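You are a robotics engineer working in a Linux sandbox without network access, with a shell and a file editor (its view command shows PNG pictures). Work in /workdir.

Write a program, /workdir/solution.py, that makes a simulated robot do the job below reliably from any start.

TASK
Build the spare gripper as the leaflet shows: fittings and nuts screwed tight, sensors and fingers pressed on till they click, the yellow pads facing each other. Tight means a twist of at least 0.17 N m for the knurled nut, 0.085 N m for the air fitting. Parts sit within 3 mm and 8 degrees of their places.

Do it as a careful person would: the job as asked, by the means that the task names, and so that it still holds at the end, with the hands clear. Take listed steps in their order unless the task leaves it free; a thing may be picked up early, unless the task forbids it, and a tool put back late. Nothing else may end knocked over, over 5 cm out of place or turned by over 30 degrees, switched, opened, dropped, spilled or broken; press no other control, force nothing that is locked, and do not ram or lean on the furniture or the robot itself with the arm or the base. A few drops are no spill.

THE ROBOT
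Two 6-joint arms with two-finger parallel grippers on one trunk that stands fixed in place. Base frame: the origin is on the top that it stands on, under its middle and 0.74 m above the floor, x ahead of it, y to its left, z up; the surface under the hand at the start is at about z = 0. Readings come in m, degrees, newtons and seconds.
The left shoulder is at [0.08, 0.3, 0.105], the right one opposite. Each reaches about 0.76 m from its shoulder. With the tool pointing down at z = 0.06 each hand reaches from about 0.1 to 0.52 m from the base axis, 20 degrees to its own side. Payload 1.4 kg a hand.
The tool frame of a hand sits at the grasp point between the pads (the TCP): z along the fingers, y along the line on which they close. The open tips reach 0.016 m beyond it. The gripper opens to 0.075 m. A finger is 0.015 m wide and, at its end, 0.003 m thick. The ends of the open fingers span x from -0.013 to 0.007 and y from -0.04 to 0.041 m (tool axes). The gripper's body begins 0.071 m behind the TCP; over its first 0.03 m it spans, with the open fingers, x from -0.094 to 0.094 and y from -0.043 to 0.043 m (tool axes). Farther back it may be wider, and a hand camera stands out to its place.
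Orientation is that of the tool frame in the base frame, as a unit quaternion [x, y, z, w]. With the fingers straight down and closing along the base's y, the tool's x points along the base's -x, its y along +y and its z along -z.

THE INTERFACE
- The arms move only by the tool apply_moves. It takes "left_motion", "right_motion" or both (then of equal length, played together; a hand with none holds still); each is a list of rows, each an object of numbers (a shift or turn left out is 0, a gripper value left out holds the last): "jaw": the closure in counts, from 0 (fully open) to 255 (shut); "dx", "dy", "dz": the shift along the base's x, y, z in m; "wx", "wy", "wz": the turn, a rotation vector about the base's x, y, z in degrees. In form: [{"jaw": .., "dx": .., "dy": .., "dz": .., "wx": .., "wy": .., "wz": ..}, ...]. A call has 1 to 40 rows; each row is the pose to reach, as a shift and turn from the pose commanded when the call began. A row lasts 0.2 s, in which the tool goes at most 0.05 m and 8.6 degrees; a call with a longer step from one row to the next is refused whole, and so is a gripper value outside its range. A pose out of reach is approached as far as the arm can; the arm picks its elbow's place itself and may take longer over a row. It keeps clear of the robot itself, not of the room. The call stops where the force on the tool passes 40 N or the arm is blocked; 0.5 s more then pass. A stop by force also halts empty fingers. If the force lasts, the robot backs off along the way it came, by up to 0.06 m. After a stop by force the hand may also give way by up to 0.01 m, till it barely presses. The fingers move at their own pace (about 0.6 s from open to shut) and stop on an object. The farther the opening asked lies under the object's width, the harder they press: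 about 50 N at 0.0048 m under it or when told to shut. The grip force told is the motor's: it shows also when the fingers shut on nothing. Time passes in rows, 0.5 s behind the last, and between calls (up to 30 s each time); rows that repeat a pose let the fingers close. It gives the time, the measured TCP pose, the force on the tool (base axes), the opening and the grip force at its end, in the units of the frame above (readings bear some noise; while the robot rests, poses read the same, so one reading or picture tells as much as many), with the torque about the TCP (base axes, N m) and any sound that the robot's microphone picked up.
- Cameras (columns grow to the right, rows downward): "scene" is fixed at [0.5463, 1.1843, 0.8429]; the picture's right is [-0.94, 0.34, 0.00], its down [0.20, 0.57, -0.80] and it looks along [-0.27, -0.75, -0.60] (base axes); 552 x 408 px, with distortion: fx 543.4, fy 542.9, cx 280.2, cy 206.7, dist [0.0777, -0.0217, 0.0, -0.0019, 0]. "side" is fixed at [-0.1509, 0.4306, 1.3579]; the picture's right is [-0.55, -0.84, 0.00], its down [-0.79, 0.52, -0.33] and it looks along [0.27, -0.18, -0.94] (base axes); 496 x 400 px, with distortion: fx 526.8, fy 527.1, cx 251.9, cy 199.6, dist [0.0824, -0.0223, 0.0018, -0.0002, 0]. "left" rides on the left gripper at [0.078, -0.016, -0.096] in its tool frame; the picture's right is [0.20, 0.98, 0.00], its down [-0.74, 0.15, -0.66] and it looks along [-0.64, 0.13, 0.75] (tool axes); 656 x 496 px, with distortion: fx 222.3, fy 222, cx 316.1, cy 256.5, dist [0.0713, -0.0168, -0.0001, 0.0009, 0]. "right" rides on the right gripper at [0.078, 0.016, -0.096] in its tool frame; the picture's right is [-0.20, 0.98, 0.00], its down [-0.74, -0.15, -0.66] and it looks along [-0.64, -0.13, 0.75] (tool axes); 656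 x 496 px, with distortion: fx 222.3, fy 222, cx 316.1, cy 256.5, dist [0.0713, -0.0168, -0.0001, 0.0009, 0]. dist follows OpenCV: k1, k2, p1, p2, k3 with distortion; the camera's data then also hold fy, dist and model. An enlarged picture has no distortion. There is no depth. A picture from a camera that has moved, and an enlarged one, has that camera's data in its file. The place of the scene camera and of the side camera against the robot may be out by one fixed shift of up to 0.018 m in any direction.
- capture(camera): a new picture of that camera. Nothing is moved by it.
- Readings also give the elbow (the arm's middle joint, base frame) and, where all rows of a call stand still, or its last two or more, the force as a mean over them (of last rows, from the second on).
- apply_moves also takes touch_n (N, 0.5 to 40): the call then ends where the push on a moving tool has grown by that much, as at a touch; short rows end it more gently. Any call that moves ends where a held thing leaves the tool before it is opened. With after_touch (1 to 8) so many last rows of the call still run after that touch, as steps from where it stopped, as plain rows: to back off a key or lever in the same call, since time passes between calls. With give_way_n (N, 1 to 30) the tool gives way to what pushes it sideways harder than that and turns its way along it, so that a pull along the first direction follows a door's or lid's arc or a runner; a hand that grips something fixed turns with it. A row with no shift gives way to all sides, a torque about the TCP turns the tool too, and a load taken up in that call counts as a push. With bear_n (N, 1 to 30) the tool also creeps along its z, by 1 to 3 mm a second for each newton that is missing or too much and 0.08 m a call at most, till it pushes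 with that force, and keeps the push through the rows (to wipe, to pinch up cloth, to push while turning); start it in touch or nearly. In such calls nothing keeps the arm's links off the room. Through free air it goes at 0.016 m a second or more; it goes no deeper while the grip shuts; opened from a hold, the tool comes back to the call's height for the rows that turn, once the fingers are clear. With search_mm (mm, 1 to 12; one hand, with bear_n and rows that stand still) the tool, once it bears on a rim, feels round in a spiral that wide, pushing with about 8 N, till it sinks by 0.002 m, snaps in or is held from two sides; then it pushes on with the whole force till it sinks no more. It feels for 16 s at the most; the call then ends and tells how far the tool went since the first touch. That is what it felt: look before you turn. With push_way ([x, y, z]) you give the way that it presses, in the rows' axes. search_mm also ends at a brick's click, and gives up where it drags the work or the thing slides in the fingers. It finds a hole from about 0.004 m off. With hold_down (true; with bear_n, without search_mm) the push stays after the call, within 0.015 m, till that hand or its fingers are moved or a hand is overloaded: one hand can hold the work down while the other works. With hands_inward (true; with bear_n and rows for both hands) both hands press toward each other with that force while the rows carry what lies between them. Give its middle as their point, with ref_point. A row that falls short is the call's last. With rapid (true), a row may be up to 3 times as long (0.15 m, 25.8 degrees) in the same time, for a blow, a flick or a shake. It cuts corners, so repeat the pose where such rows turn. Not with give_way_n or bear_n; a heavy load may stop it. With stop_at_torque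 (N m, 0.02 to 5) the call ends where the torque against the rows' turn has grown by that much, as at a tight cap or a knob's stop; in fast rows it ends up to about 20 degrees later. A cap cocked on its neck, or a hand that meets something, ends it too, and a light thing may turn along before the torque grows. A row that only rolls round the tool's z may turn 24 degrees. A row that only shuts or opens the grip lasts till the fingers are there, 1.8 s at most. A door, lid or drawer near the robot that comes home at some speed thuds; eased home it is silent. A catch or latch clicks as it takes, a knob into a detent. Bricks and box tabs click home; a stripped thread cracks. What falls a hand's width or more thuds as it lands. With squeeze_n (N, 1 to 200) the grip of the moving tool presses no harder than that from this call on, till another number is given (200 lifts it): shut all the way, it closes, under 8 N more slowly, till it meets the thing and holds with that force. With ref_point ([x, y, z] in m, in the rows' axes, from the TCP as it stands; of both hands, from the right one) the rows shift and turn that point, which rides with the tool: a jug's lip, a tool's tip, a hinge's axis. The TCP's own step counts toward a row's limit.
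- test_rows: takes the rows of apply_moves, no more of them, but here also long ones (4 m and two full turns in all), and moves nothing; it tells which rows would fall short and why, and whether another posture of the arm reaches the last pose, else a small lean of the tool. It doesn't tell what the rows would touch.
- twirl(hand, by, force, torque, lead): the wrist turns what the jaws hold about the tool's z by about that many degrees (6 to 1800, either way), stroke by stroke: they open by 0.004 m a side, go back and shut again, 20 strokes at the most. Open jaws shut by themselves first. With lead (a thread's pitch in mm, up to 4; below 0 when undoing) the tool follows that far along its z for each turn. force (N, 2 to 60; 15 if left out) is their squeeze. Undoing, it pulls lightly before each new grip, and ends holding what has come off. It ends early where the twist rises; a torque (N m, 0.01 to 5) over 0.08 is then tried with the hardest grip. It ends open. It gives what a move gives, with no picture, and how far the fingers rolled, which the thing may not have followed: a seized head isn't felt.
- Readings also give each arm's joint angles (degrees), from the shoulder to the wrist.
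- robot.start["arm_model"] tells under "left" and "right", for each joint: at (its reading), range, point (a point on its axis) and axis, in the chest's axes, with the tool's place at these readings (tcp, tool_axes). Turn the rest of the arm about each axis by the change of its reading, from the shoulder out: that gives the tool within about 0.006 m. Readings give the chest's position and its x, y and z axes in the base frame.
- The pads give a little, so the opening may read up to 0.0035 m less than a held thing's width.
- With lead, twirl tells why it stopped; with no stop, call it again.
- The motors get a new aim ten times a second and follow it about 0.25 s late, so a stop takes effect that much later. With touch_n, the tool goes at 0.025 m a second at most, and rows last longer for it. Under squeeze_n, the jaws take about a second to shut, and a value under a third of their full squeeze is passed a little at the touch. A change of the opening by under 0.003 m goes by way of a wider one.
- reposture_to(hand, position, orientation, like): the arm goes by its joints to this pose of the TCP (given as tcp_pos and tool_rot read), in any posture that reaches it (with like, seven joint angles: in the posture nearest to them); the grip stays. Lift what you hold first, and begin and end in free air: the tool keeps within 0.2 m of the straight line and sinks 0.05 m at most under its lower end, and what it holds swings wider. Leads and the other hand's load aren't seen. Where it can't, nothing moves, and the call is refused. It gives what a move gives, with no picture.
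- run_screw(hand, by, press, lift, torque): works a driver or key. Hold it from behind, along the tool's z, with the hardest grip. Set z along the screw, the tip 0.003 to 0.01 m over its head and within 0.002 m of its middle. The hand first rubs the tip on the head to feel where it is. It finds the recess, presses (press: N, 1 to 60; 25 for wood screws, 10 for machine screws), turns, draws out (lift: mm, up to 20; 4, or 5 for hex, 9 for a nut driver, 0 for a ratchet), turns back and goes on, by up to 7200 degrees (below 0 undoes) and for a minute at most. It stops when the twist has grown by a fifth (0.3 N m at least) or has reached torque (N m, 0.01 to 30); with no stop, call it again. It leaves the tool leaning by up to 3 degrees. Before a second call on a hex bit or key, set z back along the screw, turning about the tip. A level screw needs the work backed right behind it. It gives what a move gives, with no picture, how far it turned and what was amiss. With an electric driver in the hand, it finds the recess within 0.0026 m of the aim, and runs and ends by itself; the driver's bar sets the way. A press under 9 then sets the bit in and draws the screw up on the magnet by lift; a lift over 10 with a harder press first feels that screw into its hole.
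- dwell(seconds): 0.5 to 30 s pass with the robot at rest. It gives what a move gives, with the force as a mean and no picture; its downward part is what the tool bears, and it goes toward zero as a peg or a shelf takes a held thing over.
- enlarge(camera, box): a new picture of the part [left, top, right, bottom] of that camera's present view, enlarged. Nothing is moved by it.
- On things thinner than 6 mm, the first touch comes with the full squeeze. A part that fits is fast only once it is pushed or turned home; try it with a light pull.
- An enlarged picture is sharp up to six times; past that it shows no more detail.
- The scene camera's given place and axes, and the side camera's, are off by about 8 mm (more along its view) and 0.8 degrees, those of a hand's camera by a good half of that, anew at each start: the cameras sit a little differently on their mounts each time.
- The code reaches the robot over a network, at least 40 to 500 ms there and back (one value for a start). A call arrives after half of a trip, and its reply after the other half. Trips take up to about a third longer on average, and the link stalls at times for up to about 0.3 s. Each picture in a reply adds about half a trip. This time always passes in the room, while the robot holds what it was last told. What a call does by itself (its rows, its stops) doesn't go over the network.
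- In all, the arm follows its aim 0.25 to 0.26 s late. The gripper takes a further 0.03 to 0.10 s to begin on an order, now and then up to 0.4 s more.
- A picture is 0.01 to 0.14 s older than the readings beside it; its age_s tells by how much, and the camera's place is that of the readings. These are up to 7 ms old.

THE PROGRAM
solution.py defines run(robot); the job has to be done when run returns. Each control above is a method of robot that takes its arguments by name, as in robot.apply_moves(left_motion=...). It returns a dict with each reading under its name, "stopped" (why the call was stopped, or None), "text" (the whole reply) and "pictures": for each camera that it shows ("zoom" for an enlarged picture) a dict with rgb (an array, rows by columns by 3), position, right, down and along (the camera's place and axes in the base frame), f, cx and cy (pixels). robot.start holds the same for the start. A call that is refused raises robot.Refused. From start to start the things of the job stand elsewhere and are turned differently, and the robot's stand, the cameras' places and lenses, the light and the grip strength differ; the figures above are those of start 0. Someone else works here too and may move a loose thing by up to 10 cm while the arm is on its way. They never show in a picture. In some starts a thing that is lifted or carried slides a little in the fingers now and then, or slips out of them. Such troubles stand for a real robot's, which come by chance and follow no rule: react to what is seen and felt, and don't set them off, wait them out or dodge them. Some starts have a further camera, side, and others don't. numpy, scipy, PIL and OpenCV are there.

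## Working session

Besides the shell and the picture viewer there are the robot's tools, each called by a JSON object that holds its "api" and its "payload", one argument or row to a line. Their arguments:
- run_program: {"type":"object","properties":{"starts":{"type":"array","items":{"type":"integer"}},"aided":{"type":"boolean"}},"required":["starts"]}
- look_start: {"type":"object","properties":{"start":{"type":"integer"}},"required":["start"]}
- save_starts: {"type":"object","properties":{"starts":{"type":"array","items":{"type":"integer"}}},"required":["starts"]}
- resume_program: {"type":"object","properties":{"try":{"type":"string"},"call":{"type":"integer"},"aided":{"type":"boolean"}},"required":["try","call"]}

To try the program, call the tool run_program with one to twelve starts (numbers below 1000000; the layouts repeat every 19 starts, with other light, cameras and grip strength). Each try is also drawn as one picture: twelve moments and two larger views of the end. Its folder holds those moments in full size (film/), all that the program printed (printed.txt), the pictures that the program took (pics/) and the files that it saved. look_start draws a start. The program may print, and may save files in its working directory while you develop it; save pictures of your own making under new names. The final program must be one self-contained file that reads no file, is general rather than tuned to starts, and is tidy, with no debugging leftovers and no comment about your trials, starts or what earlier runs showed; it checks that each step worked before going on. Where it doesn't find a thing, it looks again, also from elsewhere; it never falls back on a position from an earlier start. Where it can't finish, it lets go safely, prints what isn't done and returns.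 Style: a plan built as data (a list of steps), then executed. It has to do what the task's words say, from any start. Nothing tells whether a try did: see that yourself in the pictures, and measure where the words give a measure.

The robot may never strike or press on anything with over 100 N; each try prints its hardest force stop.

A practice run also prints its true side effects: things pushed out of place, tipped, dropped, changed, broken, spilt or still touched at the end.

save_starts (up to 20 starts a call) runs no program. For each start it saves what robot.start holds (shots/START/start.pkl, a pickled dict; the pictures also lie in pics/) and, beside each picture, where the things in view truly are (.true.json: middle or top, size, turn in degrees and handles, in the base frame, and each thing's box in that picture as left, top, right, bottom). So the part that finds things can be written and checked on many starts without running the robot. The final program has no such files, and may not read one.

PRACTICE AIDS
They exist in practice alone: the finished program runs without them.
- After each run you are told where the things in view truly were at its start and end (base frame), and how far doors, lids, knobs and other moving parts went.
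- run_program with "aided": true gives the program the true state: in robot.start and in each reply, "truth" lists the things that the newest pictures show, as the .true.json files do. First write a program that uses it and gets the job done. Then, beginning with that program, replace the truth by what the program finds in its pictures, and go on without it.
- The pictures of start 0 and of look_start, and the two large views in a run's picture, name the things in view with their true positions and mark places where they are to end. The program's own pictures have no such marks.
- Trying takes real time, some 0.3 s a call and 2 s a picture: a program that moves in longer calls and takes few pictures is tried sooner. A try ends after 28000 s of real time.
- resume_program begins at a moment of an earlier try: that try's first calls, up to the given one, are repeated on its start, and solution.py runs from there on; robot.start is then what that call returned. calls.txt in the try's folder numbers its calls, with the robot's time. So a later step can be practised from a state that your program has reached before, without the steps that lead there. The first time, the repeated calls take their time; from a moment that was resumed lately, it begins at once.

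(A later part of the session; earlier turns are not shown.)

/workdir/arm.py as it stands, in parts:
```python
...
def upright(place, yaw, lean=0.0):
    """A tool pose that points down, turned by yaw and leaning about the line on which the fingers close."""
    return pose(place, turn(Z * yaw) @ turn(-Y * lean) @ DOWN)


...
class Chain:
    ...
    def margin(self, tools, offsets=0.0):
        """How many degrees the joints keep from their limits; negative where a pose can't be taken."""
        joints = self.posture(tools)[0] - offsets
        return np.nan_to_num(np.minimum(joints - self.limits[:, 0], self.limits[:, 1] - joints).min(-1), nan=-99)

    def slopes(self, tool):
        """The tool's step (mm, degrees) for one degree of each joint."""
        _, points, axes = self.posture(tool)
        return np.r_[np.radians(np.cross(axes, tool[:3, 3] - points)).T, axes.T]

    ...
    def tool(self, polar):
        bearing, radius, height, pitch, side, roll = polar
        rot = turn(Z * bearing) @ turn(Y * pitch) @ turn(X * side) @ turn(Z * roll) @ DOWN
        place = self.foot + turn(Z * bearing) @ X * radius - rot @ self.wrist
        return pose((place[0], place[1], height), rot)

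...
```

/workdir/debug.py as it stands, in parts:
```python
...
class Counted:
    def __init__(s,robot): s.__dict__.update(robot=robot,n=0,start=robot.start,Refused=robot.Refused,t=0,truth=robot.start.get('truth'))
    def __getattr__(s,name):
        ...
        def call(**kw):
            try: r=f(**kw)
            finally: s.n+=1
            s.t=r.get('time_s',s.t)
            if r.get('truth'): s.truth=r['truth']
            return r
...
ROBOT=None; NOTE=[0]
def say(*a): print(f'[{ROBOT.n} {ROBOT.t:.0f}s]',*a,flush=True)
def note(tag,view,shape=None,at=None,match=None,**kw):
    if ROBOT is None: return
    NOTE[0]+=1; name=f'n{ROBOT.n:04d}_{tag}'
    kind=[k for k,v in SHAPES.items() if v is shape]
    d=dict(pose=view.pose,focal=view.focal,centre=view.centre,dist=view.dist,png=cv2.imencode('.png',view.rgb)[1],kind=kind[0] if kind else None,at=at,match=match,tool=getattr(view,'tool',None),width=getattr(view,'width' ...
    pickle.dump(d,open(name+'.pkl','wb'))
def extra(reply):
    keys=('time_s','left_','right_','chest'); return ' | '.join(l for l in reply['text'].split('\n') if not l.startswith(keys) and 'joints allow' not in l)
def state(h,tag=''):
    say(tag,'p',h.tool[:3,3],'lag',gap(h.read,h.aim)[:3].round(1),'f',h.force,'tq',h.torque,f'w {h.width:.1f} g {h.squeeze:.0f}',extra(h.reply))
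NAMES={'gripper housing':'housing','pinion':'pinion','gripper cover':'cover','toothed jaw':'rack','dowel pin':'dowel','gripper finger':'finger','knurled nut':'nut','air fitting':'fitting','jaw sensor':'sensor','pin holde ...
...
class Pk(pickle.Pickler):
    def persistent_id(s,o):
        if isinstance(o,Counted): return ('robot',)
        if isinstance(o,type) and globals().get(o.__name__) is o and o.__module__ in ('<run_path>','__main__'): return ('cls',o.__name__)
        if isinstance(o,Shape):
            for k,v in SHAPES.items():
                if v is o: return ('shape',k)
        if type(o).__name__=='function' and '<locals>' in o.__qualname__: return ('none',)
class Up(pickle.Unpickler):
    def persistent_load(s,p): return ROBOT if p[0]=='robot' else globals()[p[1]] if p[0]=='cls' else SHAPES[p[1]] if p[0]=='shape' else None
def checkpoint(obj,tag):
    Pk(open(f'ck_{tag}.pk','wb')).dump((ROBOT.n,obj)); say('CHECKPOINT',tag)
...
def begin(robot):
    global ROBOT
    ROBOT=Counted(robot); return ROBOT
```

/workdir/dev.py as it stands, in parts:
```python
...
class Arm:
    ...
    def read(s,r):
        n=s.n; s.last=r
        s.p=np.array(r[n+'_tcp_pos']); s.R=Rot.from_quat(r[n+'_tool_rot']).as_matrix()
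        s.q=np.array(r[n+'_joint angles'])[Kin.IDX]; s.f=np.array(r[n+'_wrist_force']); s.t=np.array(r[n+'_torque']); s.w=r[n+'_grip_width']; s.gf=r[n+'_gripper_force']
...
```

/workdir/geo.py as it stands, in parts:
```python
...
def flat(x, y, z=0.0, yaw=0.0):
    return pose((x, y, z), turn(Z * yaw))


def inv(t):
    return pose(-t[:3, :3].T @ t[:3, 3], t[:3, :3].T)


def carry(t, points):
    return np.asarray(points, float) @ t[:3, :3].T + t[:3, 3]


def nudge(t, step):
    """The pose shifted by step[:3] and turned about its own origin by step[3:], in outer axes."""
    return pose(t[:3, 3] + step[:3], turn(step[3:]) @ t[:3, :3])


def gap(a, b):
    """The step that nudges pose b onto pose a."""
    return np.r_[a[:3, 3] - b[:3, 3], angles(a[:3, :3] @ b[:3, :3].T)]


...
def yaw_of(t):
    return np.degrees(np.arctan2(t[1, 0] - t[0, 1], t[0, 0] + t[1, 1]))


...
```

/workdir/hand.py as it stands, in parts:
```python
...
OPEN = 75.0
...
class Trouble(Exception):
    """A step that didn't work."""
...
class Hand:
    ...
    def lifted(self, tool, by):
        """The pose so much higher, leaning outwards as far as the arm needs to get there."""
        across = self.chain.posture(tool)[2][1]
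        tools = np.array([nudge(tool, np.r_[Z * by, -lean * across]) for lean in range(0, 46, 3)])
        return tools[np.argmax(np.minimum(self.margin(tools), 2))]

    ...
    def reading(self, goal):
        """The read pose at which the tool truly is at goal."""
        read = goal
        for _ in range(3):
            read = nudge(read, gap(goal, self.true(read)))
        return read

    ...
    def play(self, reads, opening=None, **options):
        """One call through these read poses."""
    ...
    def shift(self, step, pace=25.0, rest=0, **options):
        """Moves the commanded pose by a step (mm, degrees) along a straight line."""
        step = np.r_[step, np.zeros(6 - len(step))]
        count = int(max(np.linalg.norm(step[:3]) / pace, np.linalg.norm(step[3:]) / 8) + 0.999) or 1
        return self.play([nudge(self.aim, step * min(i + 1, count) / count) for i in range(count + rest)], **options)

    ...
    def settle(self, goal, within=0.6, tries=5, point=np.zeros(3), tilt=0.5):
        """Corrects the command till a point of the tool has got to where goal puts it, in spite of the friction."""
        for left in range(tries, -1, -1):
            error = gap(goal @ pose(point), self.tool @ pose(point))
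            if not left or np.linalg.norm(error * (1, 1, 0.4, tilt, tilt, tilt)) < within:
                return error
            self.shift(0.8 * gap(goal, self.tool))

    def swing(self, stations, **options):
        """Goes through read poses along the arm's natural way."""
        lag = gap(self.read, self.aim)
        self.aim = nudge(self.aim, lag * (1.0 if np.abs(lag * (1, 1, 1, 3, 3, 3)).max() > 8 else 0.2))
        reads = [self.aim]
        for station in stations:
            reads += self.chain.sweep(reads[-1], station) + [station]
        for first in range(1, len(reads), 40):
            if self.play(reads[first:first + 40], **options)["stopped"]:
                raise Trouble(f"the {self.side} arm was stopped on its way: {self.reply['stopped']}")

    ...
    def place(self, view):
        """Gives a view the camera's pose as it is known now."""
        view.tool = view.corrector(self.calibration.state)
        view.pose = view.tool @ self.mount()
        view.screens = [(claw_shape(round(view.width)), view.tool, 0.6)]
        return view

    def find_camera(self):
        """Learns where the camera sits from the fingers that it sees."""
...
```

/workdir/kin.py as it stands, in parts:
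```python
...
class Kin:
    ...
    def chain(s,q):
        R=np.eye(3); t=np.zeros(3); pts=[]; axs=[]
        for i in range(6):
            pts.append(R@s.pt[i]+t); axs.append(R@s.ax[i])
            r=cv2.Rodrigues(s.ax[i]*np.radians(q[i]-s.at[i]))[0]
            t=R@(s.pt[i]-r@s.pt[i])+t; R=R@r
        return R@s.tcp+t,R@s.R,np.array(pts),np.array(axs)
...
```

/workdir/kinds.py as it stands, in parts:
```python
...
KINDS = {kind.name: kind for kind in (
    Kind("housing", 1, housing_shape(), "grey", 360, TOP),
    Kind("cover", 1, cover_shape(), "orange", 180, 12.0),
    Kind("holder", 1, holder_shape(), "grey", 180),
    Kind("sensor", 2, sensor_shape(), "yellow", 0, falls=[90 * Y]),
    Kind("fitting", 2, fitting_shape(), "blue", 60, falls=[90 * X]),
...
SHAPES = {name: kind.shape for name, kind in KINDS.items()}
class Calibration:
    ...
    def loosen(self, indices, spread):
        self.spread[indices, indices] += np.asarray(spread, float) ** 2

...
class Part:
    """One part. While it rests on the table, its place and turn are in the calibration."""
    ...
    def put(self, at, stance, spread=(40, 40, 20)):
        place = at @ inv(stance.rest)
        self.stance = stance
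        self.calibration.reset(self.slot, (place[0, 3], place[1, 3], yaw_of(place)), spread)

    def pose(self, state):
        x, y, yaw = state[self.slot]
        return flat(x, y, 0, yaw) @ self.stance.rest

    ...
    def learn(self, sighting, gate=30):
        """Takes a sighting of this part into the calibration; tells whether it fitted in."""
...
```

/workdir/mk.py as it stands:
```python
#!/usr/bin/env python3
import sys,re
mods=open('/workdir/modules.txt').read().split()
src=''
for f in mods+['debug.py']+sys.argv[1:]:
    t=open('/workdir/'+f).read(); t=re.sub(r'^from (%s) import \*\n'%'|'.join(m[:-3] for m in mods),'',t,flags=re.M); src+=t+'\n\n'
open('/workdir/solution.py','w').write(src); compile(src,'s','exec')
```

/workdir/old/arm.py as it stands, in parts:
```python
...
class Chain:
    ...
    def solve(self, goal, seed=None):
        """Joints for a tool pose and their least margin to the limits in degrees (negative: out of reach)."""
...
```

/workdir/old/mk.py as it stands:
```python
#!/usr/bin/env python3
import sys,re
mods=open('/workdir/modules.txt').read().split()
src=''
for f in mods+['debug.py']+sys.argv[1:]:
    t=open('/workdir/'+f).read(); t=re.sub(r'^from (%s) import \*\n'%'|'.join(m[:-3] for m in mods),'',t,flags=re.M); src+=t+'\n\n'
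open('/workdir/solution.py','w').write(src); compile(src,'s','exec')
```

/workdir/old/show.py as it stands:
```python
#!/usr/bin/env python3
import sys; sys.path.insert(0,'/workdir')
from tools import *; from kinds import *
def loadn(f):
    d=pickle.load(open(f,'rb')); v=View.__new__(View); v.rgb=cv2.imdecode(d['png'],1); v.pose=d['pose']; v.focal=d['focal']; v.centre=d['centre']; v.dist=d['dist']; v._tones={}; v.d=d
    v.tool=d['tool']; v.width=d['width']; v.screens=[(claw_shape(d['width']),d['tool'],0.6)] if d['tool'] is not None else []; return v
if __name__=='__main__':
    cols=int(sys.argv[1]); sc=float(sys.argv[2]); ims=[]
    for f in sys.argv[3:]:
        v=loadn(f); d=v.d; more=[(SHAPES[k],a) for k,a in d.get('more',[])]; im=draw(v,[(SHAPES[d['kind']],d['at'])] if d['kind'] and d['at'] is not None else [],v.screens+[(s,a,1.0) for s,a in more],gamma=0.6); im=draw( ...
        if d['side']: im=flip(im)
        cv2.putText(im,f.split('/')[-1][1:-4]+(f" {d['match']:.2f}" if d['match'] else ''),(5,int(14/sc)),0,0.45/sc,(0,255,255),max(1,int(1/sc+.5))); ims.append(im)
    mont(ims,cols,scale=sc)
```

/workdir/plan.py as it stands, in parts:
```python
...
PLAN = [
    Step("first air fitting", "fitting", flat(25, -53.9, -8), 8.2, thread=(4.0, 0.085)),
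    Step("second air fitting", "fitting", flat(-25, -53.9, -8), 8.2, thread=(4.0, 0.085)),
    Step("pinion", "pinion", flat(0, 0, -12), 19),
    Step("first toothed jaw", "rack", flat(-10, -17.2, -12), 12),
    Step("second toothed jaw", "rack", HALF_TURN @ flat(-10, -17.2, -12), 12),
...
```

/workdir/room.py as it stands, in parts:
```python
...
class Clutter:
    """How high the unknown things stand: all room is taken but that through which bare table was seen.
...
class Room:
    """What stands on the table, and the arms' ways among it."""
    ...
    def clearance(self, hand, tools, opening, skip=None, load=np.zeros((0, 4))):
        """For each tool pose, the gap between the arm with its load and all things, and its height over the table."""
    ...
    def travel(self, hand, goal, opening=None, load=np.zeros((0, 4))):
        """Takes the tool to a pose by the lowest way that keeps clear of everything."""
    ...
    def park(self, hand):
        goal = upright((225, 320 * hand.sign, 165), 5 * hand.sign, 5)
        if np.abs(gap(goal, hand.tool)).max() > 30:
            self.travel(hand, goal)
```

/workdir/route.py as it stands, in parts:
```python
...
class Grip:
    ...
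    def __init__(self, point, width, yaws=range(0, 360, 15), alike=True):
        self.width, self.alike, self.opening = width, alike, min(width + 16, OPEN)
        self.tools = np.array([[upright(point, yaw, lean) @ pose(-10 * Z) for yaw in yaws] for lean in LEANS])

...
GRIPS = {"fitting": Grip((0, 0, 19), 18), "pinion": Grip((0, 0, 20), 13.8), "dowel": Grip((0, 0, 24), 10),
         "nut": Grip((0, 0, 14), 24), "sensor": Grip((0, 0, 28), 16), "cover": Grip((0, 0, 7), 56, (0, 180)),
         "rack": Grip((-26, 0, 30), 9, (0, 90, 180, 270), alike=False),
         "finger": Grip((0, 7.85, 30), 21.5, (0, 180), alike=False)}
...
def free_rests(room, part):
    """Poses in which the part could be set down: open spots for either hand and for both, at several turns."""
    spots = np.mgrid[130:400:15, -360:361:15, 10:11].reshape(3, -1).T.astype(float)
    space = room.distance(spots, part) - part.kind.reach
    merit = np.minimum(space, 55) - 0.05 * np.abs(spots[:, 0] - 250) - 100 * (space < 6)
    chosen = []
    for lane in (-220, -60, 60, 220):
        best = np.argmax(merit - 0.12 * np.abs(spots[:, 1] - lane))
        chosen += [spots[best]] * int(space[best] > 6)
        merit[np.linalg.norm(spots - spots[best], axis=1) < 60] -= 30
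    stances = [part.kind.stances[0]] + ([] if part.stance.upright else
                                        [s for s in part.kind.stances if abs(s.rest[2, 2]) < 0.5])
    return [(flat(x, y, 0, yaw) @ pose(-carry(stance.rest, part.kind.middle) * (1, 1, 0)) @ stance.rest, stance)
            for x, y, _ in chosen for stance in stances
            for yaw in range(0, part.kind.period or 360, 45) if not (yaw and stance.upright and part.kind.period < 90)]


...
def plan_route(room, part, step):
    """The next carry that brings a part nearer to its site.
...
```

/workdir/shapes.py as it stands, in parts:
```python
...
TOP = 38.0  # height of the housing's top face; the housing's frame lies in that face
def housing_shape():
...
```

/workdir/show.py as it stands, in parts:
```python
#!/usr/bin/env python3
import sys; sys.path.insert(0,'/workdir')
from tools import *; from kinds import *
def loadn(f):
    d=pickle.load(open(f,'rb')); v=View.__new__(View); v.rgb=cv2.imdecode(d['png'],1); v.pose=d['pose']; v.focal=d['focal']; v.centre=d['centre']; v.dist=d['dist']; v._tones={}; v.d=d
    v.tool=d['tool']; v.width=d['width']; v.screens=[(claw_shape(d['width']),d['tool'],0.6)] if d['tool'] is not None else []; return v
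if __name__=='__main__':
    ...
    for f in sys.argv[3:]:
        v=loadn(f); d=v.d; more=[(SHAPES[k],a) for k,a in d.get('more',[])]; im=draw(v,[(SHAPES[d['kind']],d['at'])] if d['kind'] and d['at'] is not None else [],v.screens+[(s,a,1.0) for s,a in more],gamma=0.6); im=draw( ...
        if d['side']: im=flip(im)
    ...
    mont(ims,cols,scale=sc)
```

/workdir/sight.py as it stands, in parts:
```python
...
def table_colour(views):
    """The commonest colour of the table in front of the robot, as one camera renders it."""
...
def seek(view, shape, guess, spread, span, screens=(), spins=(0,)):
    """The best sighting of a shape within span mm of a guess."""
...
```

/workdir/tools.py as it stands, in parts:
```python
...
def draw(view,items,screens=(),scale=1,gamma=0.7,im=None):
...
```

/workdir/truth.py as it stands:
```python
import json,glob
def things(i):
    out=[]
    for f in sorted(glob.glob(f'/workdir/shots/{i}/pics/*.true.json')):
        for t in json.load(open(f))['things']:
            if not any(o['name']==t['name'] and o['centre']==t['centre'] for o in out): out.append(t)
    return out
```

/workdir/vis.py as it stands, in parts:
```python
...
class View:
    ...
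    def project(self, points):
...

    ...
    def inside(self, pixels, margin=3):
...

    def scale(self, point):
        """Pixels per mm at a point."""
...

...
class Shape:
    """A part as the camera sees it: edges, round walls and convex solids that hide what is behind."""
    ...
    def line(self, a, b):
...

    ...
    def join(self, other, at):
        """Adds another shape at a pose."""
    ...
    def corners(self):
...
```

```bash
cd /workdir; cat > work.py <<'E'
from plan import *

RESTING = (4, 4, 1.5, 0.5, 0.5, 10)  # how far a resting part's pose may be off, in mm and degrees


class Lost(Trouble):
    """A part isn't where it was."""

    def __init__(self, part):
        super().__init__(f"the {part.kind.name} isn't where it was")
        self.part = part


class Hold:
    """A part in a hand, with its pose in the tool's frame."""

    def __init__(self, hand, part, at):
        self.hand, self.part, self.grip = hand, part, GRIPS[part.kind.name]
        self.grasp = inv(hand.tool) @ at
        self.grasp[1, 3] -= carry(self.grasp, self.grip.point)[1]
        up = hand.tool[2, :3]
        self.prior, self.doubt = self.grasp, np.diag([0.3, 0.3, 0.3, 0.8, 1.0, 1.5]) ** 2
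        self.doubt[:3, :3] += 2.0 ** 2 * np.outer(np.cross(Y, up), np.cross(Y, up)) + 0.5 ** 2 * np.outer(up, up)

    @property
    def at(self):
        return self.hand.tool @ self.grasp

    @property
    def load(self):
        points = np.r_[self.part.shape.corners()[::2], self.part.shape.points[::12]]
        return np.c_[carry(self.grasp, points), np.zeros(len(points))]

    def tool_for(self, at):
        return at @ inv(self.grasp)

    def look(self):
        self.measure(self.hand.look(carry(self.at, self.part.kind.middle), 2.2 * self.part.kind.reach), 6)

    def measure(self, view, span=3):
        """Finds the part between the fingers; what the pick told about it counts unless the part has slid since."""
        kind = self.part.kind
        sighting = seek(view, kind.shape, view.tool @ self.grasp, (2, 2, 2, 3, 3, 8), span)
        note("held", view, kind.shape, sighting.at, sighting.match)
        seen, axes = inv(view.tool) @ sighting.at, np.kron(np.eye(2), view.tool[:3, :3].T)
        ray = seen[:3, 3] - self.hand.mount()[:3, 3]
        noise = 9 * axes @ sighting.noise @ axes.T + np.diag([0.1, 0.1, 0.1, 0.3, 0.3, 0.3]) ** 2
        noise[:3, :3] += np.outer(ray, ray) * (0.2 / kind.reach) ** 2
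        news = gap(seen @ kind.spin(seen, self.prior), self.prior)
        surprise = news @ np.linalg.solve(self.doubt + noise, news)
        if sighting.match > 0.35:
            slid = np.diag([4, 0.3, 4, 1, 8, 2]) ** 2
            doubt = self.doubt + slid * (surprise > 30)
            self.grasp = nudge(self.prior, doubt @ np.linalg.solve(doubt + noise, news))
        say("held", round(sighting.match, 2), "news", news, "surprise", round(surprise, 1), "taken", gap(self.grasp, self.prior))


class Builder:
    """Carries out the steps of the plan."""

    def __init__(self, room):
        self.room, self.mounted = room, []

    def see(self, hand, part, span=14):
        """Looks at a resting part from close by and corrects its pose."""
        view = hand.look(part.middle, 1.6 * part.kind.reach + 3 * span)
        screens = [(other.shape, other.at, 0.5) for other in self.room.parts
                   if other is not part and np.linalg.norm(other.middle - part.middle) < other.kind.reach + 60]
        spins = (-20, 0, 20) if part.kind.period == 60 and part.stance.upright else (0,)
        sighting = seek(view, part.shape, part.at, RESTING, span, screens, spins)
        note("see", view, part.shape, sighting.at, sighting.match)
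        say("see", part.kind.name, gap(sighting.at, part.at), round(sighting.match, 2), round(sighting.worth, 2))
        if sighting.worth < 0.42:
            raise Lost(part)
        self.room.calibration.loosen(part.slot, (4, 4, 20))
        part.learn(sighting, np.inf)

    def see_housing(self, hand, guess, point, size, span, screens=()):
        """The housing's pose as this hand's camera sees it now, and the view."""
        housing = self.room.housing
        view = hand.look(point, size)
        sighting = seek(view, housing.shape, guess, (3, 3, 3, 1, 1, 3), span, screens)
        note("housing", view, housing.shape, sighting.at, sighting.match)
        say("housing", gap(sighting.at, guess), round(sighting.match, 2))
        if sighting.match < 0.35:
            raise Lost(housing)
        self.room.calibration.loosen(housing.slot, (1.5, 1.5, 2))
        housing.learn(sighting, np.inf)
        return view.pose @ sighting.relative, view

    def pick(self, part, step):
        """Takes up a part; gives the hold and the route that it was taken for."""
        route, grip = plan_route(self.room, part, step), GRIPS[part.kind.name]
        for _ in range(4):
            if np.isinf(route.cost):
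                raise Trouble(f"no way to bring the {part.kind.name} to its place")
            hand = route.hand
            self.room.park(self.room.hands[self.room.hands[0] is hand])
            self.room.travel(hand, hand.lifted(part.at @ route.grasp, 45), grip.opening)
            before = part.at @ route.grasp
            self.see(hand, part)
            route = plan_route(self.room, part, step)
            if route.hand is hand and np.abs(gap(part.at @ route.grasp, before)).max() < 16:
                break
        say("route", hand.side, round(route.cost, 1), "lean", round(np.degrees(np.arccos(-route.grasp[2, 2]))), route.stance and route.goal[:3, 3])
        hand.line(pose(Z * 28) @ part.at @ route.grasp if hand.margin(pose(Z * 28) @ part.at @ route.grasp) > 0
                  else hand.lifted(part.at @ route.grasp, 28))
        hand.settle(hand.lifted(part.at @ route.grasp, 28), 2.0, 2)
        hand.line(part.at @ route.grasp, pace=12)
        self.see(hand, part, 5)
        error = hand.settle(part.at @ route.grasp, 1.2)
        say("at grasp", error)
        hold = Hold(hand, part, part.at)
        hand.grip(0)
        state(hand, "gripped")
        if abs(hand.width - grip.width) > 5:
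            hand.grip(grip.opening)
            raise Lost(part)
        hand.holding = hand.width
        self.room.parts.remove(part)
        hand.shift(Z * 10, pace=8)
        hand.line(hand.lifted(hand.tool, 22))
        hold.look()
        return hold, route

    def set_down(self, hold, route):
        hand, part = hold.hand, hold.part
        goal = hold.tool_for(route.goal)
        self.room.travel(hand, hand.lifted(goal, 25), load=hold.load)
        hold.look()
        goal = hold.tool_for(route.goal)
        hand.line(pose(Z * 5) @ goal)
        hand.settle(pose(Z * 4) @ goal, 2.0, 2, tilt=1.0)
        hand.shift(-Z * 9, pace=3, rest=1)
        say("set down", gap(hold.at, route.goal))
        part.put(hold.at, route.stance, (3, 3, 10))
        self.room.parts.append(part)
        self.let_go(hand, hold.grip.opening)

    def let_go(self, hand, opening):
        hand.line(hand.tool)
        hand.grip(opening)
        hand.shift(Z * 12, pace=8)
        hand.line(hand.lifted(hand.tool, 30))

    def align(self, hold, housing, site, size=110, span=3):
        """Sees the held part and the housing in one picture; gives the housing's pose."""
        middle = carry(housing, 0.7 * site[:3, 3] * (1, 1, 0))
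        housing, view = self.see_housing(hold.hand, housing, middle, size, span, [(hold.part.shape, hold.at, 1.5)])
        hold.measure(view)
        return housing

    def insert(self, hold, step, site):
        """Lowers a part into its site till it sits, or till its thread or catch begins; gives the housing's pose."""
        hand, room = hold.hand, self.room
        housing, rest = room.housing.at, step.thread[0] if step.thread else 4.0 * step.click

        def above(height, aside=(0, 0)):
            return hold.tool_for(housing @ pose((*aside, height)) @ site)

        room.travel(hand, hand.lifted(above(step.entry), 22), load=hold.load)
        housing = self.align(hold, room.housing.at, site, 170, 12)
        hand.line(hand.lifted(above(step.entry), 9))
        level, point = step.entry, carry(hold.grasp, np.zeros(3))
        tilt = 0.5 if hold.part.kind.reach < 30 else 0.8 if hold.part.kind.reach < 60 else 1.3
        for attempt in range(12):
            hand.line(above(level + 3), pace=5)
            hand.settle(above(level + 3), 1.0, 3, point, tilt)
            housing = self.align(hold, housing, site, 110 + 70 * (tilt > 1))
            aside = 0.35 * attempt ** 0.5 * np.array([np.cos(2.4 * attempt), np.sin(2.4 * attempt)]) * (attempt > 1)
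            error = hand.settle(above(level + 2, aside), 0.6, 6, point, tilt)
            hand.shift(-Z * 7, pace=2.5, rest=1)
            landed = gap(inv(housing) @ hold.at, site)
            if rest + 1.5 < landed[2] < level - 2:
                hand.shift(-Z * (landed[2] - rest + 1), pace=3, rest=1)
            offset = gap(inv(housing) @ hold.at, site)
            say("try", attempt, "settled", error, "landed", landed, "end", offset, "f", hand.force, extra(hand.reply))
            if offset[2] < rest + 1.8:
                return housing
            level = offset[2]
        raise Trouble(f"the {step.name} doesn't go in")

    def press(self, hold, step, site, housing):
        hand = hold.hand
        for force in (12, 20, 30):
            hand.play([hand.aim] * 8, bear_n=force, push_way=[0, 0, -1])
            say("press", force, gap(inv(housing) @ hold.at, site), hand.force, extra(hand.reply))
            if "click" in hand.reply["text"]:
                return
        raise Trouble(f"the {step.name} didn't click")

    def screw(self, hold, step, site, housing):
        """Turns a part in, stroke by stroke, till the twist has risen."""
        hand, (length, twist) = hold.hand, step.thread
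        opening, turned = hold.grip.width + 9, 0
        for stroke in range(40):
            back, forth = self.stroke_room(hand, opening, hold.at[:3, 3])
            if stroke:
                hand.grip(opening)
                housing, _ = self.see_housing(hand, housing, carry(housing, 0.7 * site[:3, 3] * (1, 1, 0)), 110, 4,
                                              [(hold.part.shape, hold.at, 1.5)])
                back = min(back, 180) // 60 * 60 or back
                height = (inv(housing) @ hold.at)[2, 3]
                part = housing @ flat(*site[:2, 3], height, yaw_of(inv(housing) @ hold.at) + back)
                self.spin(hand, hold.at[:3, 3], back, 22)
                hand.settle(hold.tool_for(part), 0.8, 3)
                hand.grip(0)
                forth += back
            forth = min(forth, 180)
            self.spin(hand, hold.at[:3, 3], -forth, 15, sink=1.5 + forth / 360 * 1.3, stop_at_torque=twist * 1.4)
            turned += forth
            say("stroke", stroke, back, forth, turned, gap(inv(housing) @ hold.at, site), hand.force, hand.torque, hand.width, extra(hand.reply))
            if hand.reply["stopped"]:
                return
        raise Trouble(f"the {step.name} didn't get tight")

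    def stroke_room(self, hand, opening, centre):
        """How far the hand can turn about an upright axis: against the clock and with it."""
        turns = np.arange(-180, 181, 5)
        tools = np.array([flat(*centre, angle) @ pose(-centre) @ hand.tool for angle in turns])
        free = (hand.margin(tools) > 1) & (self.room.clearance(hand, tools, opening)[0] > 1.5)
        return [5 * int(np.cumprod(way).sum()) for way in (free[37:], free[35::-1])]

    @staticmethod
    def spin(hand, centre, by, pace, sink=0.0, **options):
        count, start = int(abs(by) / pace + 0.999) or 1, hand.tool
        trim = gap(hand.aim, hand.read) * (1, 1, 0, 1, 1, 0) * 0.5
        tools = [flat(*centre - Z * sink * share, by * share) @ pose(-centre) @ start for share in np.arange(1, count + 1) / count]
        hand.play([nudge(hand.reading(tool), trim) for tool in tools + tools[-1:]], **options)

    def mount(self, step):
        room = self.room
        part = min((p for p in room.parts if p.kind.name == step.kind), key=lambda p: plan_route(room, p, step).cost)
        for _ in range(5):
            hold, route = self.pick(part, step)
            if route.stance is None:
                break
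            self.set_down(hold, route)
        housing = self.insert(hold, step, route.goal)
        if step.thread:
            self.screw(hold, step, route.goal, housing)
        if step.click:
            self.press(hold, step, route.goal, housing)
        at = inv(housing) @ hold.at
        self.let_go(hold.hand, hold.grip.width + 9)
        room.housing.shape.join(part.shape, step.site @ flat(0, 0, 0, yaw_of(inv(step.site) @ at) * (part.kind.period == 60)))
        self.see_housing(hold.hand, housing, housing[:3, 3], 190, 8)
E
python3 - <<'E'
s=open('/workdir/route.py').read()
s=s.replace("self.width, self.alike, self.opening = width, alike, min(width + 16, OPEN)","self.point, self.width, self.alike, self.opening = point, width, alike, min(width + 16, OPEN)")
open('/workdir/route.py','w').write(s)
s=open('/workdir/debug.py').read()
s=s.replace("def say(*a): print(f'[{ROBOT.n} {ROBOT.t:.0f}s]',*a,flush=True)","def say(*a): print(f'[{ROBOT.n} {ROBOT.t:.0f}s]',*a,file=open('log.txt','a'),flush=True)")
s=s.replace("if r.get('truth'): s.truth=r['truth']","if r.get('truth'): s.truth=r['truth']; s.truths.append(r['truth'])").replace("truth=robot.start.get('truth'))","truth=robot.start.get('truth'),truths=[robot.start.get('truth') or []])")
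s=s.replace("kind=kind[0] if kind else None,at=at","kind=kind[0] if kind else None,sh=None if kind or shape is None else shape.__dict__,at=at")
s=s.replace("png=cv2.imencode('.png',view.rgb)[1]","png=cv2.imencode('.jpg',view.rgb,[1,93])[1]")
s+='''
def all_true():
    out=[]
    for T in ROBOT.truths[::-1]:
        for t in T:
            if t['name'] in NAMES and not any(o['name']==t['name'] and np.linalg.norm(np.subtract(o['centre'],t['centre']))<.01 for o in out): out.append(t)
    return out
def truth_report(kind):
    T=ROBOT.truth; H=[t for t in T if t['name']=='gripper housing']
    if not H: return
    P=lambda t:flat(t['centre'][0]*1000,t['centre'][1]*1000,t['foot_top_z'][0]*1000,t['yaw']); Hh=P(H[0])@flat(0,2.5,TOP)
    for t in T:
        r=inv(Hh)@P(t)
        if NAMES.get(t['name'])==kind and np.abs(r[:2,3]).max()<90: say('TRUE',kind,r[:3,3],'yaw',round(yaw_of(r)),'tilt',t['tilt'],'housing',H[0]['centre'],H[0]['yaw'])
'''
open('/workdir/debug.py','w').write(s)
s=open('/workdir/show.py').read()
s=s.replace("im=draw(v,[(SHAPES[d['kind']],d['at'])] if d['kind'] and d['at'] is not None else []","sh=SHAPES.get(d['kind'])\n        if d.get('sh'): sh=Shape(); sh.__dict__=d['sh']\n        im=draw(v,[(sh,d['at'])] if sh and d['at'] is not None else []")
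open('/workdir/show.py','w').write(s)
E
echo "geo.py vis.py shapes.py sight.py kinds.py arm.py hand.py room.py route.py plan.py work.py" > modules.txt
cat > x3.py <<'E'
import traceback
SURVEY=[(360,290,235,0,20),(340,130,235,-25,20),(180,130,185,-100,13),(215,170,175,-40,7),(350,300,190,65,22),(225,330,130,100,15),(235,300,165,0,5)]
def true_setup(robot):
    room=Room(robot); views=[]; cal=room.calibration
    for h in room.hands:
        for i,(x,y,z,b,l) in enumerate(SURVEY):
            h.swing([upright((x,y*h.sign,z),b*h.sign,l)],opening=OPEN)
            if i==0: h.find_camera()
            views.append(h.look())
        h.table=table_colour(views[-7:])
    for t in all_true():
        kind=KINDS[NAMES[t['name']]]; p=Part(kind,cal); st=kind.stances[t['tilt']>45]
        at=flat(t['centre'][0]*1000,t['centre'][1]*1000,0,t['yaw'])@flat(0,2.5*(kind.name=='housing'))@st.rest
        p.put(at,st,(3,3,3) if st.upright else (3,3,100)); room.parts.append(p)
    for name in('cover','holder','sensor','nut','fitting','housing'):
        for p in room.parts:
            if p.kind.name==name and p.stance.upright:
                for v in views:
                    v.hand.place(v)
                    if v.inside(v.project(p.middle),10) and 60<v.focal[0]/v.scale(p.middle)<450:
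                        s=seek(v,p.shape,p.at,(6,6,3,1,1,5),25)
                        if s.worth>.55: p.learn(s)
    for v in views: v.hand.place(v)
    room.clutter=Clutter(views,room.parts); room.housing=next(p for p in room.parts if p.kind.name=='housing'); room.housing.shape=housing_shape()
    say(len(room.parts),'parts',[cal.state[h.share] for h in room.hands])
    return room
def steps(B,first,last=14):
    for i in range(first,last):
        step=PLAN[i]; checkpoint(B,str(i)); say('=====',step.name,f'cpu {time.process_time():.0f}')
        try: B.mount(step); truth_report(step.kind)
        except Exception as e:
            say('FAILED',traceback.format_exc()); ROBOT.capture(camera='scene'); truth_report(step.kind); print('failed',step.name,e); return
    print('done')
E
cat > x4.py <<'E'
def run(robot):
    robot=begin(robot); B=Builder(true_setup(robot)); steps(B,0)
E
python3 - <<'E'
s=open('/workdir/debug.py').read()
s=s.replace("        if isinstance(o,Shape):","        if isinstance(o,Kind): return ('kind',o.name)\n        if isinstance(o,Stance): return next(('stance',k.name,i) for k in KINDS.values() for i,st in enumerate(k.stances) if st is o)\n        if isinstance(o,Shape):")
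s=s.replace("SHAPES[p[1]] if p[0]=='shape' else None","SHAPES[p[1]] if p[0]=='shape' else KINDS[p[1]] if p[0]=='kind' else KINDS[p[1]].stances[p[2]] if p[0]=='stance' else None")
open('/workdir/debug.py','w').write(s)
E
./mk.py x3.py x4.py
```

```text
(no output)
```

{"api": "run_program", "payload": {
  "starts": [8],
  "aided": true
}}

```text
start 8: the program ran to its end; ended at 138 s after 87 calls; force stops 0; side effects: gr fitting0 is still touched; picture: runs/023_start8/film.png
truly, at the start (base frame, m): gripper housing middle [0.177, -0.008, 0.03], turned 19.0 degrees; pinion middle [0.018, 0.08, 0.013], turned 46.0 degrees; gripper cover middle [0.37, 0.163, 0.016], turned -88.0 degrees; toothed jaw middle [0.339, -0.072, 0.018], turned -26.0 degrees; dowel pin middle [0.36, -0.38, 0.014], turned 11.0 degrees; toothed jaw middle [0.225, 0.324, 0.018], turned 79.0 degrees; dowel pin middle [0.34, -0.449, 0.014], turned 164.0 degrees; gripper finger middle [0.386, 0.312, 0.034], turned 69.0 degrees; knurled nut middle [0.214, -0.384, 0.009], turned 1.0 degrees; air fitting middle [0.369, -0.184, 0.018], turned -14.0 degrees; jaw sensor middle [0.393, -0.243, 0.024], turned 12.0 degrees; gripper finger middle [0.207, 0.23, 0.034], turned 97.0 degrees; knurled nut middle [0.235, -0.455, 0.009], turned -41.0 degrees; air fitting middle [0.071, -0.127, 0.018], turned -128.0 degrees; jaw sensor middle [0.323, -0.139, 0.024], turned -165.0 degrees; pin holder middle [0.303, -0.32, 0.013], turned -90.0 degrees
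truly, at the end (base frame, m): gripper housing middle [0.177, -0.008, 0.03], turned 18.0 degrees; pinion middle [0.018, 0.08, 0.013], turned 46.0 degrees; gripper cover middle [0.37, 0.163, 0.016], turned -88.0 degrees; toothed jaw middle [0.339, -0.072, 0.018], turned -26.0 degrees; dowel pin middle [0.36, -0.38, 0.014], turned 11.0 degrees; toothed jaw middle [0.225, 0.324, 0.018], turned 79.0 degrees; dowel pin middle [0.34, -0.449, 0.014], turned 164.0 degrees; gripper finger middle [0.386, 0.312, 0.034], turned 69.0 degrees; knurled nut middle [0.214, -0.384, 0.009], turned 1.0 degrees; air fitting middle [0.217, -0.049, 0.052], turned 51.0 degrees; jaw sensor middle [0.393, -0.243, 0.024], turned 12.0 degrees; gripper finger middle [0.207, 0.23, 0.034], turned 97.0 degrees; knurled nut middle [0.235, -0.455, 0.009], turned -41.0 degrees; air fitting middle [0.071, -0.127, 0.018], turned -128.0 degrees; jaw sensor middle [0.323, -0.139, 0.024], turned -165.0 degrees; heat sink middle [0.183, 0.408, 0.027], turned -86.0 degrees
failed first air fitting row 1 steps farther than a row can; nothing moved
```

```bash
cd /workdir; cat runs/023_start8/log.txt | cut -c1-260; ./show.py 4 .6 runs/023_start8/n00[4-9]*.pkl
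```

```text
[38 66s] 16 parts [array([ 0.48,  0.96,  0.02,  0.03, -2.49,  0.47,  2.46, -4.39, -3.54,  0.15, -1.01,  0.22, -0.64, -0.12,  0.97,  0.48,  0.36, -0.18, -2.73]), array([-0.27,  0.76,  0.14, -4.08, -0.05, -0.44,  1.22,  1.58, -3.  ,  0.17, -0.41, -0.11, -1.  , -
[38 66s] CHECKPOINT 0
[38 66s] ===== first air fitting cpu 8
[38 66s] travel right 1 3.7 [ 369.47 -183.44   74.  ]
[40 75s] see fitting [-0.64  0.81 -2.49 -0.14  0.54  1.41] 0.63 0.69
[40 75s] route right 4.9 lean 0 None
[44 80s] see fitting [ 0.93 -0.93 -1.4   0.13  0.05 -0.02] 0.62 0.6
[45 82s] at grasp [ 0.35 -0.6   0.8   0.    0.18  0.  ]
[46 84s] gripped p [ 367.79 -182.67   27.99] lag [0.6 0.5 0.9] f [ 0.7 -0.9  2.2] tq [ 0.03 -0.07  0.01] w 18.5 g 59 
[49 86s] held 0.61 news [-0.96 -0.38  1.81 -0.02  0.13 -1.47] surprise 2.6 taken [ 0.   -0.18  0.2  -0.02  0.07 -1.15]
[49 86s] travel right 7 7.2 [217.64 -47.66  88.59]
[51 91s] housing [-1.61  0.19  0.13 -0.12  0.22  0.01] 0.79
[51 91s] held 0.61 news [-1.24 -0.53  3.1  -0.24  1.68 -1.41] surprise 4.8 taken [ 0.24 -0.17  0.22 -0.22  0.75 -0.7 ]
[57 99s] housing [-0.73  0.31  0.07  0.21 -0.4   0.13] 0.74
[57 99s] held 0.63 news [-1.07 -0.7   3.01  0.1   1.75 -1.38] surprise 6.5 taken [ 0.4  -0.26  0.25 -0.06  1.03 -0.87]
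[58 101s] try 0 settled [-0.36  0.19  0.02  0.55 -0.42 -0.22] landed [ 1.54  1.5   7.91 -0.06  0.17  0.32] end [ 1.54  1.5   7.91 -0.06  0.17  0.32] f [ 0.8 -0.2  1.9] 
[61 104s] housing [ 0.05 -0.01  0.15 -0.   -0.02 -0.02] 0.74
[61 104s] held 0.63 news [-0.96 -0.73  2.77  0.28  1.51 -1.15] surprise 5.8 taken [ 0.4  -0.28  0.22  0.03  0.88 -0.86]
[62 107s] try 1 settled [-0.06  0.11 -0.3  -0.08 -0.07 -0.08] landed [-0.98 -0.4   7.57 -0.04  0.13  0.08] end [-0.98 -0.4   7.57 -0.04  0.13  0.08] f [1.6 1.6 4. ] 
[65 109s] housing [ 0.37 -0.   -0.04 -0.01  0.01 -0.06] 0.74
[65 109s] held 0.63 news [-0.98 -0.81  2.93  0.35  1.65 -1.03] surprise 6.7 taken [ 0.45 -0.31  0.23  0.05  0.96 -0.84]
[72 119s] try 2 settled [ 1.73  0.02 -0.03  0.15 -0.13 -0.02] landed [ 1.39  0.88  7.71  0.38 -0.42 -0.29] end [ 1.39  0.88  7.71  0.38 -0.42 -0.29] f [-0.1  1.4  3.7] 
[74 121s] housing [ 0.8  -0.3  -0.18  0.01  0.05 -0.11] 0.75
[74 121s] held 0.65 news [-0.99 -0.73  2.91  0.19  1.42 -2.48] surprise 7.3 taken [ 0.47 -0.31  0.23  0.03  0.83 -1.58]
[76 125s] try 3 settled [ 0.23 -0.1  -0.9  -0.28  0.05 -0.47] landed [ 0.83  1.43  7.96  0.3  -0.36  0.56] end [ 0.83  1.43  7.96  0.3  -0.36  0.56] f [0.7 1.2 2.5] 
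[78 126s] housing [ 0.18 -0.11  0.02  0.    0.01 -0.06] 0.74
[78 126s] held 0.63 news [-1.05 -0.74  3.07  0.13  1.39 -2.29] surprise 7.2 taken [ 0.49 -0.3   0.25 -0.03  0.78 -1.45]
[79 129s] try 4 settled [-0.46 -0.05 -0.71  0.02 -0.15 -0.08] landed [-0.21  0.2   6.67  0.22 -0.16 -0.02] end [-0.21  0.2   6.67  0.22 -0.16 -0.02] f [0.1 0.1 0.3] 
[81 130s] housing [-0.3  -0.04  0.18 -0.02 -0.01  0.  ] 0.74
[81 130s] held 0.64 news [-1.09 -0.76  3.13  0.15  1.27 -2.65] surprise 7.7 taken [ 0.5  -0.32  0.25 -0.01  0.69 -1.67]
[85 137s] try 5 settled [ 0.45  0.15 -0.01  0.24 -0.18  0.12] landed [ 1.   -0.77  3.96 -0.01  0.05 -0.22] end [ 1.   -0.77  3.96 -0.01  0.05 -0.22] f [0.2 0.9 2.9] 
[86 137s] FAILED Traceback (most recent call last):
  File "solution.py", line 1610, in steps
    try: B.mount(step); truth_report(step.kind)
         ~~~~~~~^^^^^^
  File "solution.py", line 1504, in mount
    self.screw(hold, step, route.goal, housing)
    ~~~~~~~~~~^^^^^^^^^^^^^^^^^^^^^^^^^^^^^^^^^
  File "solution.py", line 1473, in screw
    self.spin(hand, hold.at[:3, 3], -forth, 15, sink=1.5 + forth / 360 * 1.3, stop_at_torque=twist * 1.4)
    ~~~~~~~~~^^^^^^^^^^^^^^^^^^^^^^^^^^^^^^^^^^^^^^^^^^^^^^^^^^^^^^^^^^^^^^^^^^^^^^^^^^^^^^^^^^^^^^^^^^^^
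  File "solution.py", line 1492, in spin
    hand.play([nudge(hand.reading(tool), trim) for tool in tools + tools[-1:]], **options)
    ~~~~~~~~~^^^^^^^^^^^^^^^^^^^^^^^^^^^^^^^^^^^^^^^^^^^^^^^^^^^^^^^^^^^^^^^^^^^^^^^^^^^^^
  File "solution.py", line 922, in play
    self.take(self.robot.apply_moves(**{f"{self.side}_motion": rows}, **options))
              ~~~~~~~~~~~~~~~~~~~~~~^^^^^^^^^^^^^^^^^^^^^^^^^^^^^^^^^^^^^^^^^^^^
  File "solution.py", line 1520, in call
    try: r=f(**kw)
           ~^^^^^^
           ~~~~~~~~~~~~^^
Refused: row 1 steps farther than a row can; nothing moved

[87 137s] TRUE fitting [ 25.37 -53.85  -4.  ] yaw 33 tilt 0 housing [0.177, -0.008, 0.03] 18.0
```

View /workdir/v/a.png

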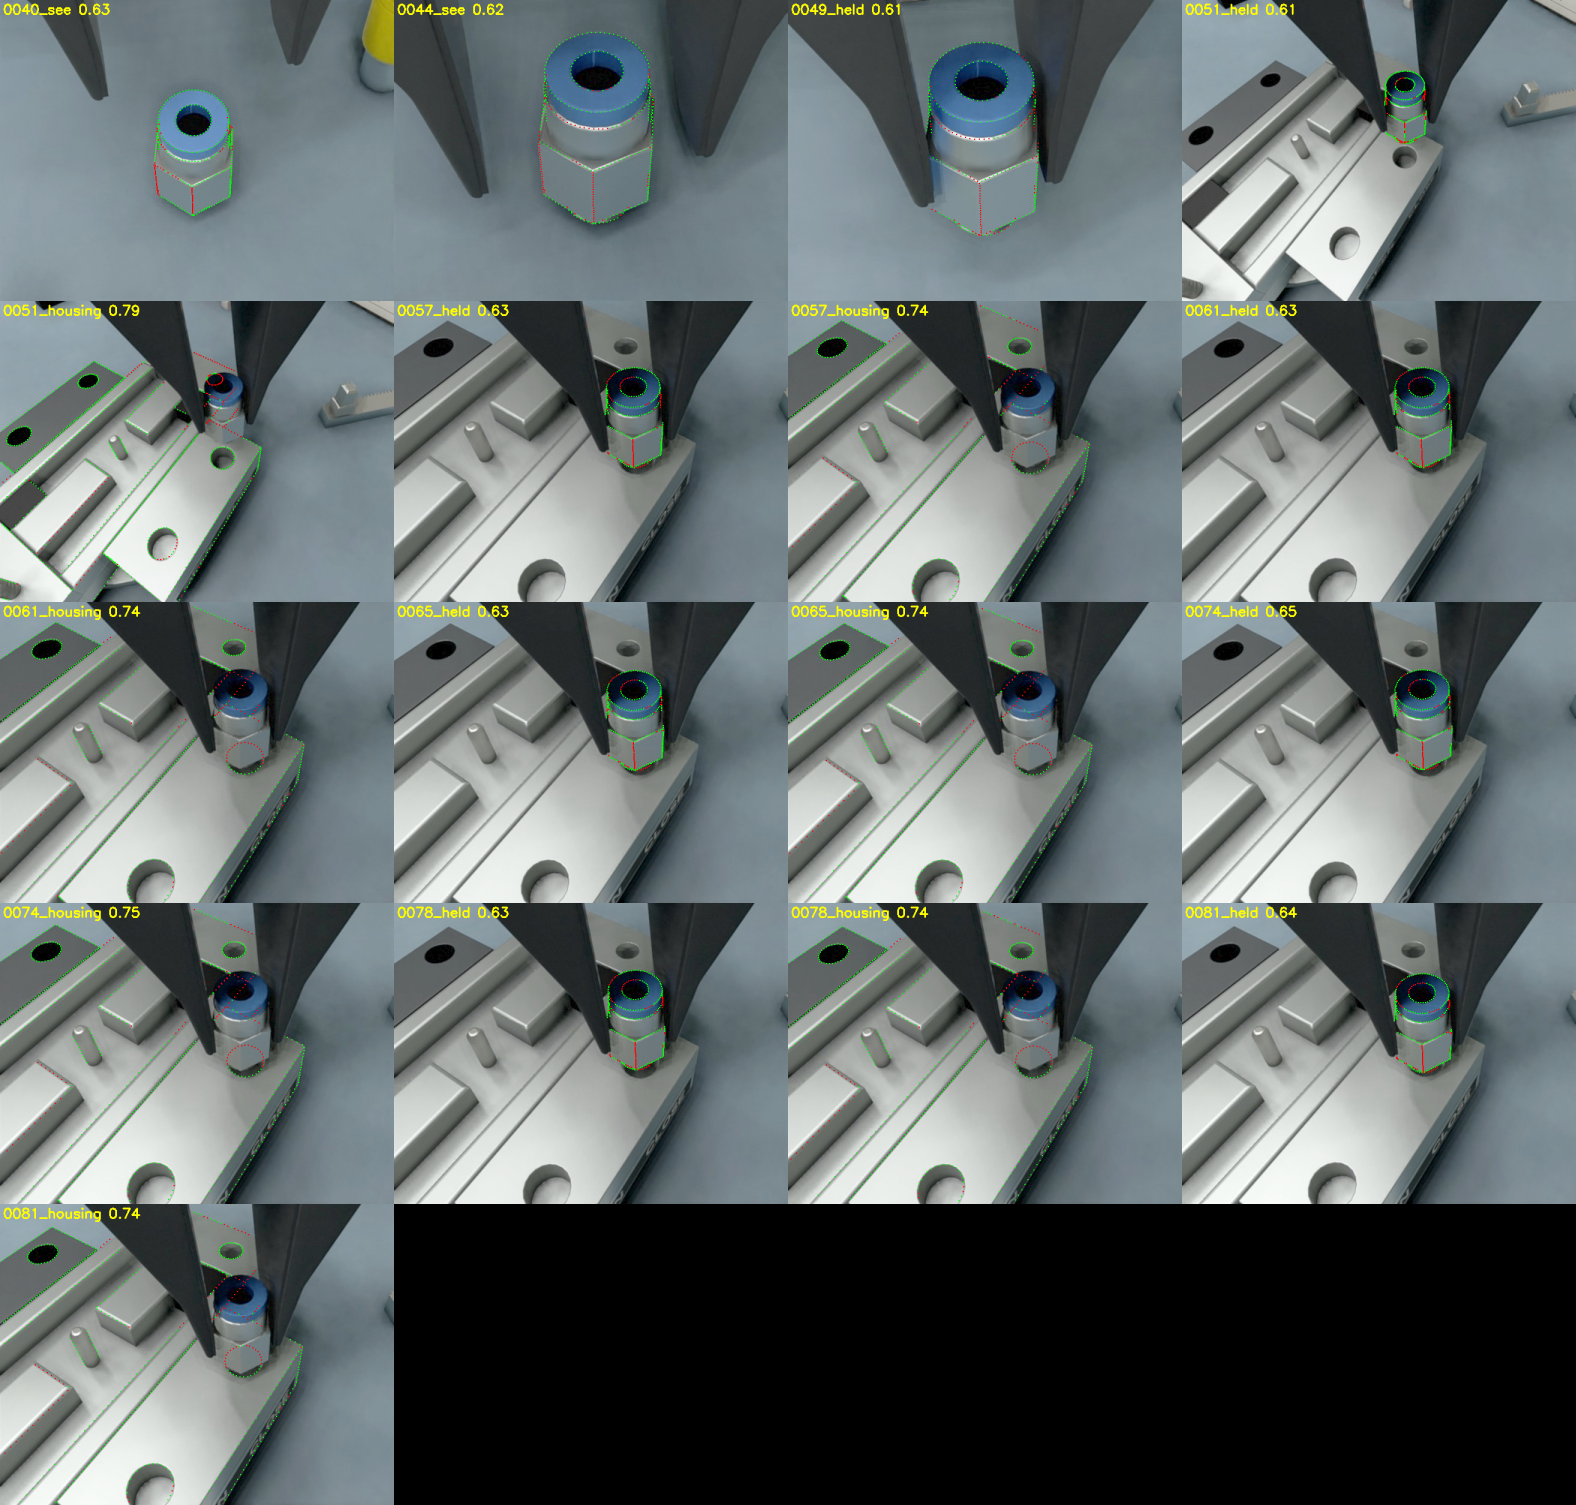

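```bash
cd /workdir; python3 - <<'E'
s=open('hand.py').read()
s=s.replace('''    def swing(self, stations''','''    def dipped(self, tool, depth):
        """A pose lowered by the shoulder alone."""
        way = self.chain.slopes(tool)[:, 1]
        return nudge(tool, way * depth / -way[2])

    def dip(self, depth, pace=3.0, **options):
        """Lowers the tool by the shoulder alone: the other joints stick, so it keeps to its line."""
        count = int(abs(depth) / pace + 0.999)
        return self.play([self.dipped(self.aim, depth * min(i + 1, count) / count) for i in range(count + 1)], **options)

    def swing(self, stations''')
open('hand.py','w').write(s)
s=open('work.py').read()
s=s.replace('''            error = hand.settle(above(level + 2, aside), 0.6, 6, point, tilt)
            hand.shift(-Z * 7, pace=2.5, rest=1)
''','''            error = hand.settle(hand.dipped(above(level, aside), -2), 0.6, 6, point, tilt)
            hand.dip(9 - error[2])
''')
s=s.replace('''                hand.shift(-Z * (landed[2] - rest + 1), pace=3, rest=1)
''','''                hand.line(above(rest - 5), pace=3, rest=1)
''')
s=s.replace('''            if offset[2] < rest + 1.8:
                return housing
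''','''            if offset[2] < rest + 1.8:
                after = self.align(hold, housing, site, 110 + 70 * (tilt > 1))
                say("IN", step.kind, attempt, gap(inv(after) @ hold.at, site))
                return after
''')
s=s.replace("back, 22)","back, 15)").replace("-forth, 15, sink","-forth, 12, sink").replace("for tool in tools + tools[-1:]], **options)","for tool in tools + tools[-1:]], rapid=True, **options)")
open('work.py','w').write(s)
s=open('x3.py').read()
s=s[:s.index('def steps')]+'''def steps(B,which):
    for i in which:
        step=PLAN[i]; checkpoint(B,str(i)); say('=====',step.name,f'cpu {time.process_time():.0f}')
        try: B.mount(step); truth_report(step.kind)
        except Exception as e:
            say('FAILED',traceback.format_exc()[-700:]); print('failed',step.name,e)
            for h in B.room.hands:
                if h.holding: h.look(h.tool[:3,3],100); truth_report(step.kind); return
    print('done')
def layout(robot):
    import json
    H=[t for t in all_true() if t['name']=='gripper housing'][0]['centre']
    return min(range(19),key=lambda i:np.abs(np.subtract(HOUSINGS[i],H)).sum())
'''
from truth import things
s+='HOUSINGS='+str([[t['centre'] for t in things(i) if t['name']=='gripper housing'][0] for i in range(19)])+'\n'
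open('x3.py','w').write(s)
s=open('show.py').read()
s=s.replace("v.screens+[(s,a,1.0) for s,a in more]","v.screens+[(s,a,1.0) for s,a in more]")
E
cat > x4.py <<'E'
def run(robot):
    robot=begin(robot); B=Builder(true_setup(robot)); steps(B,{8:[0,1],2:[2,3,4,12,13],3:[5,6,7,8],0:[10,11,7,8],14:[3,12,5,2],4:[7,9,10]}[layout(robot)])
E
./mk.py x3.py x4.py
```

```text
(no output)
```

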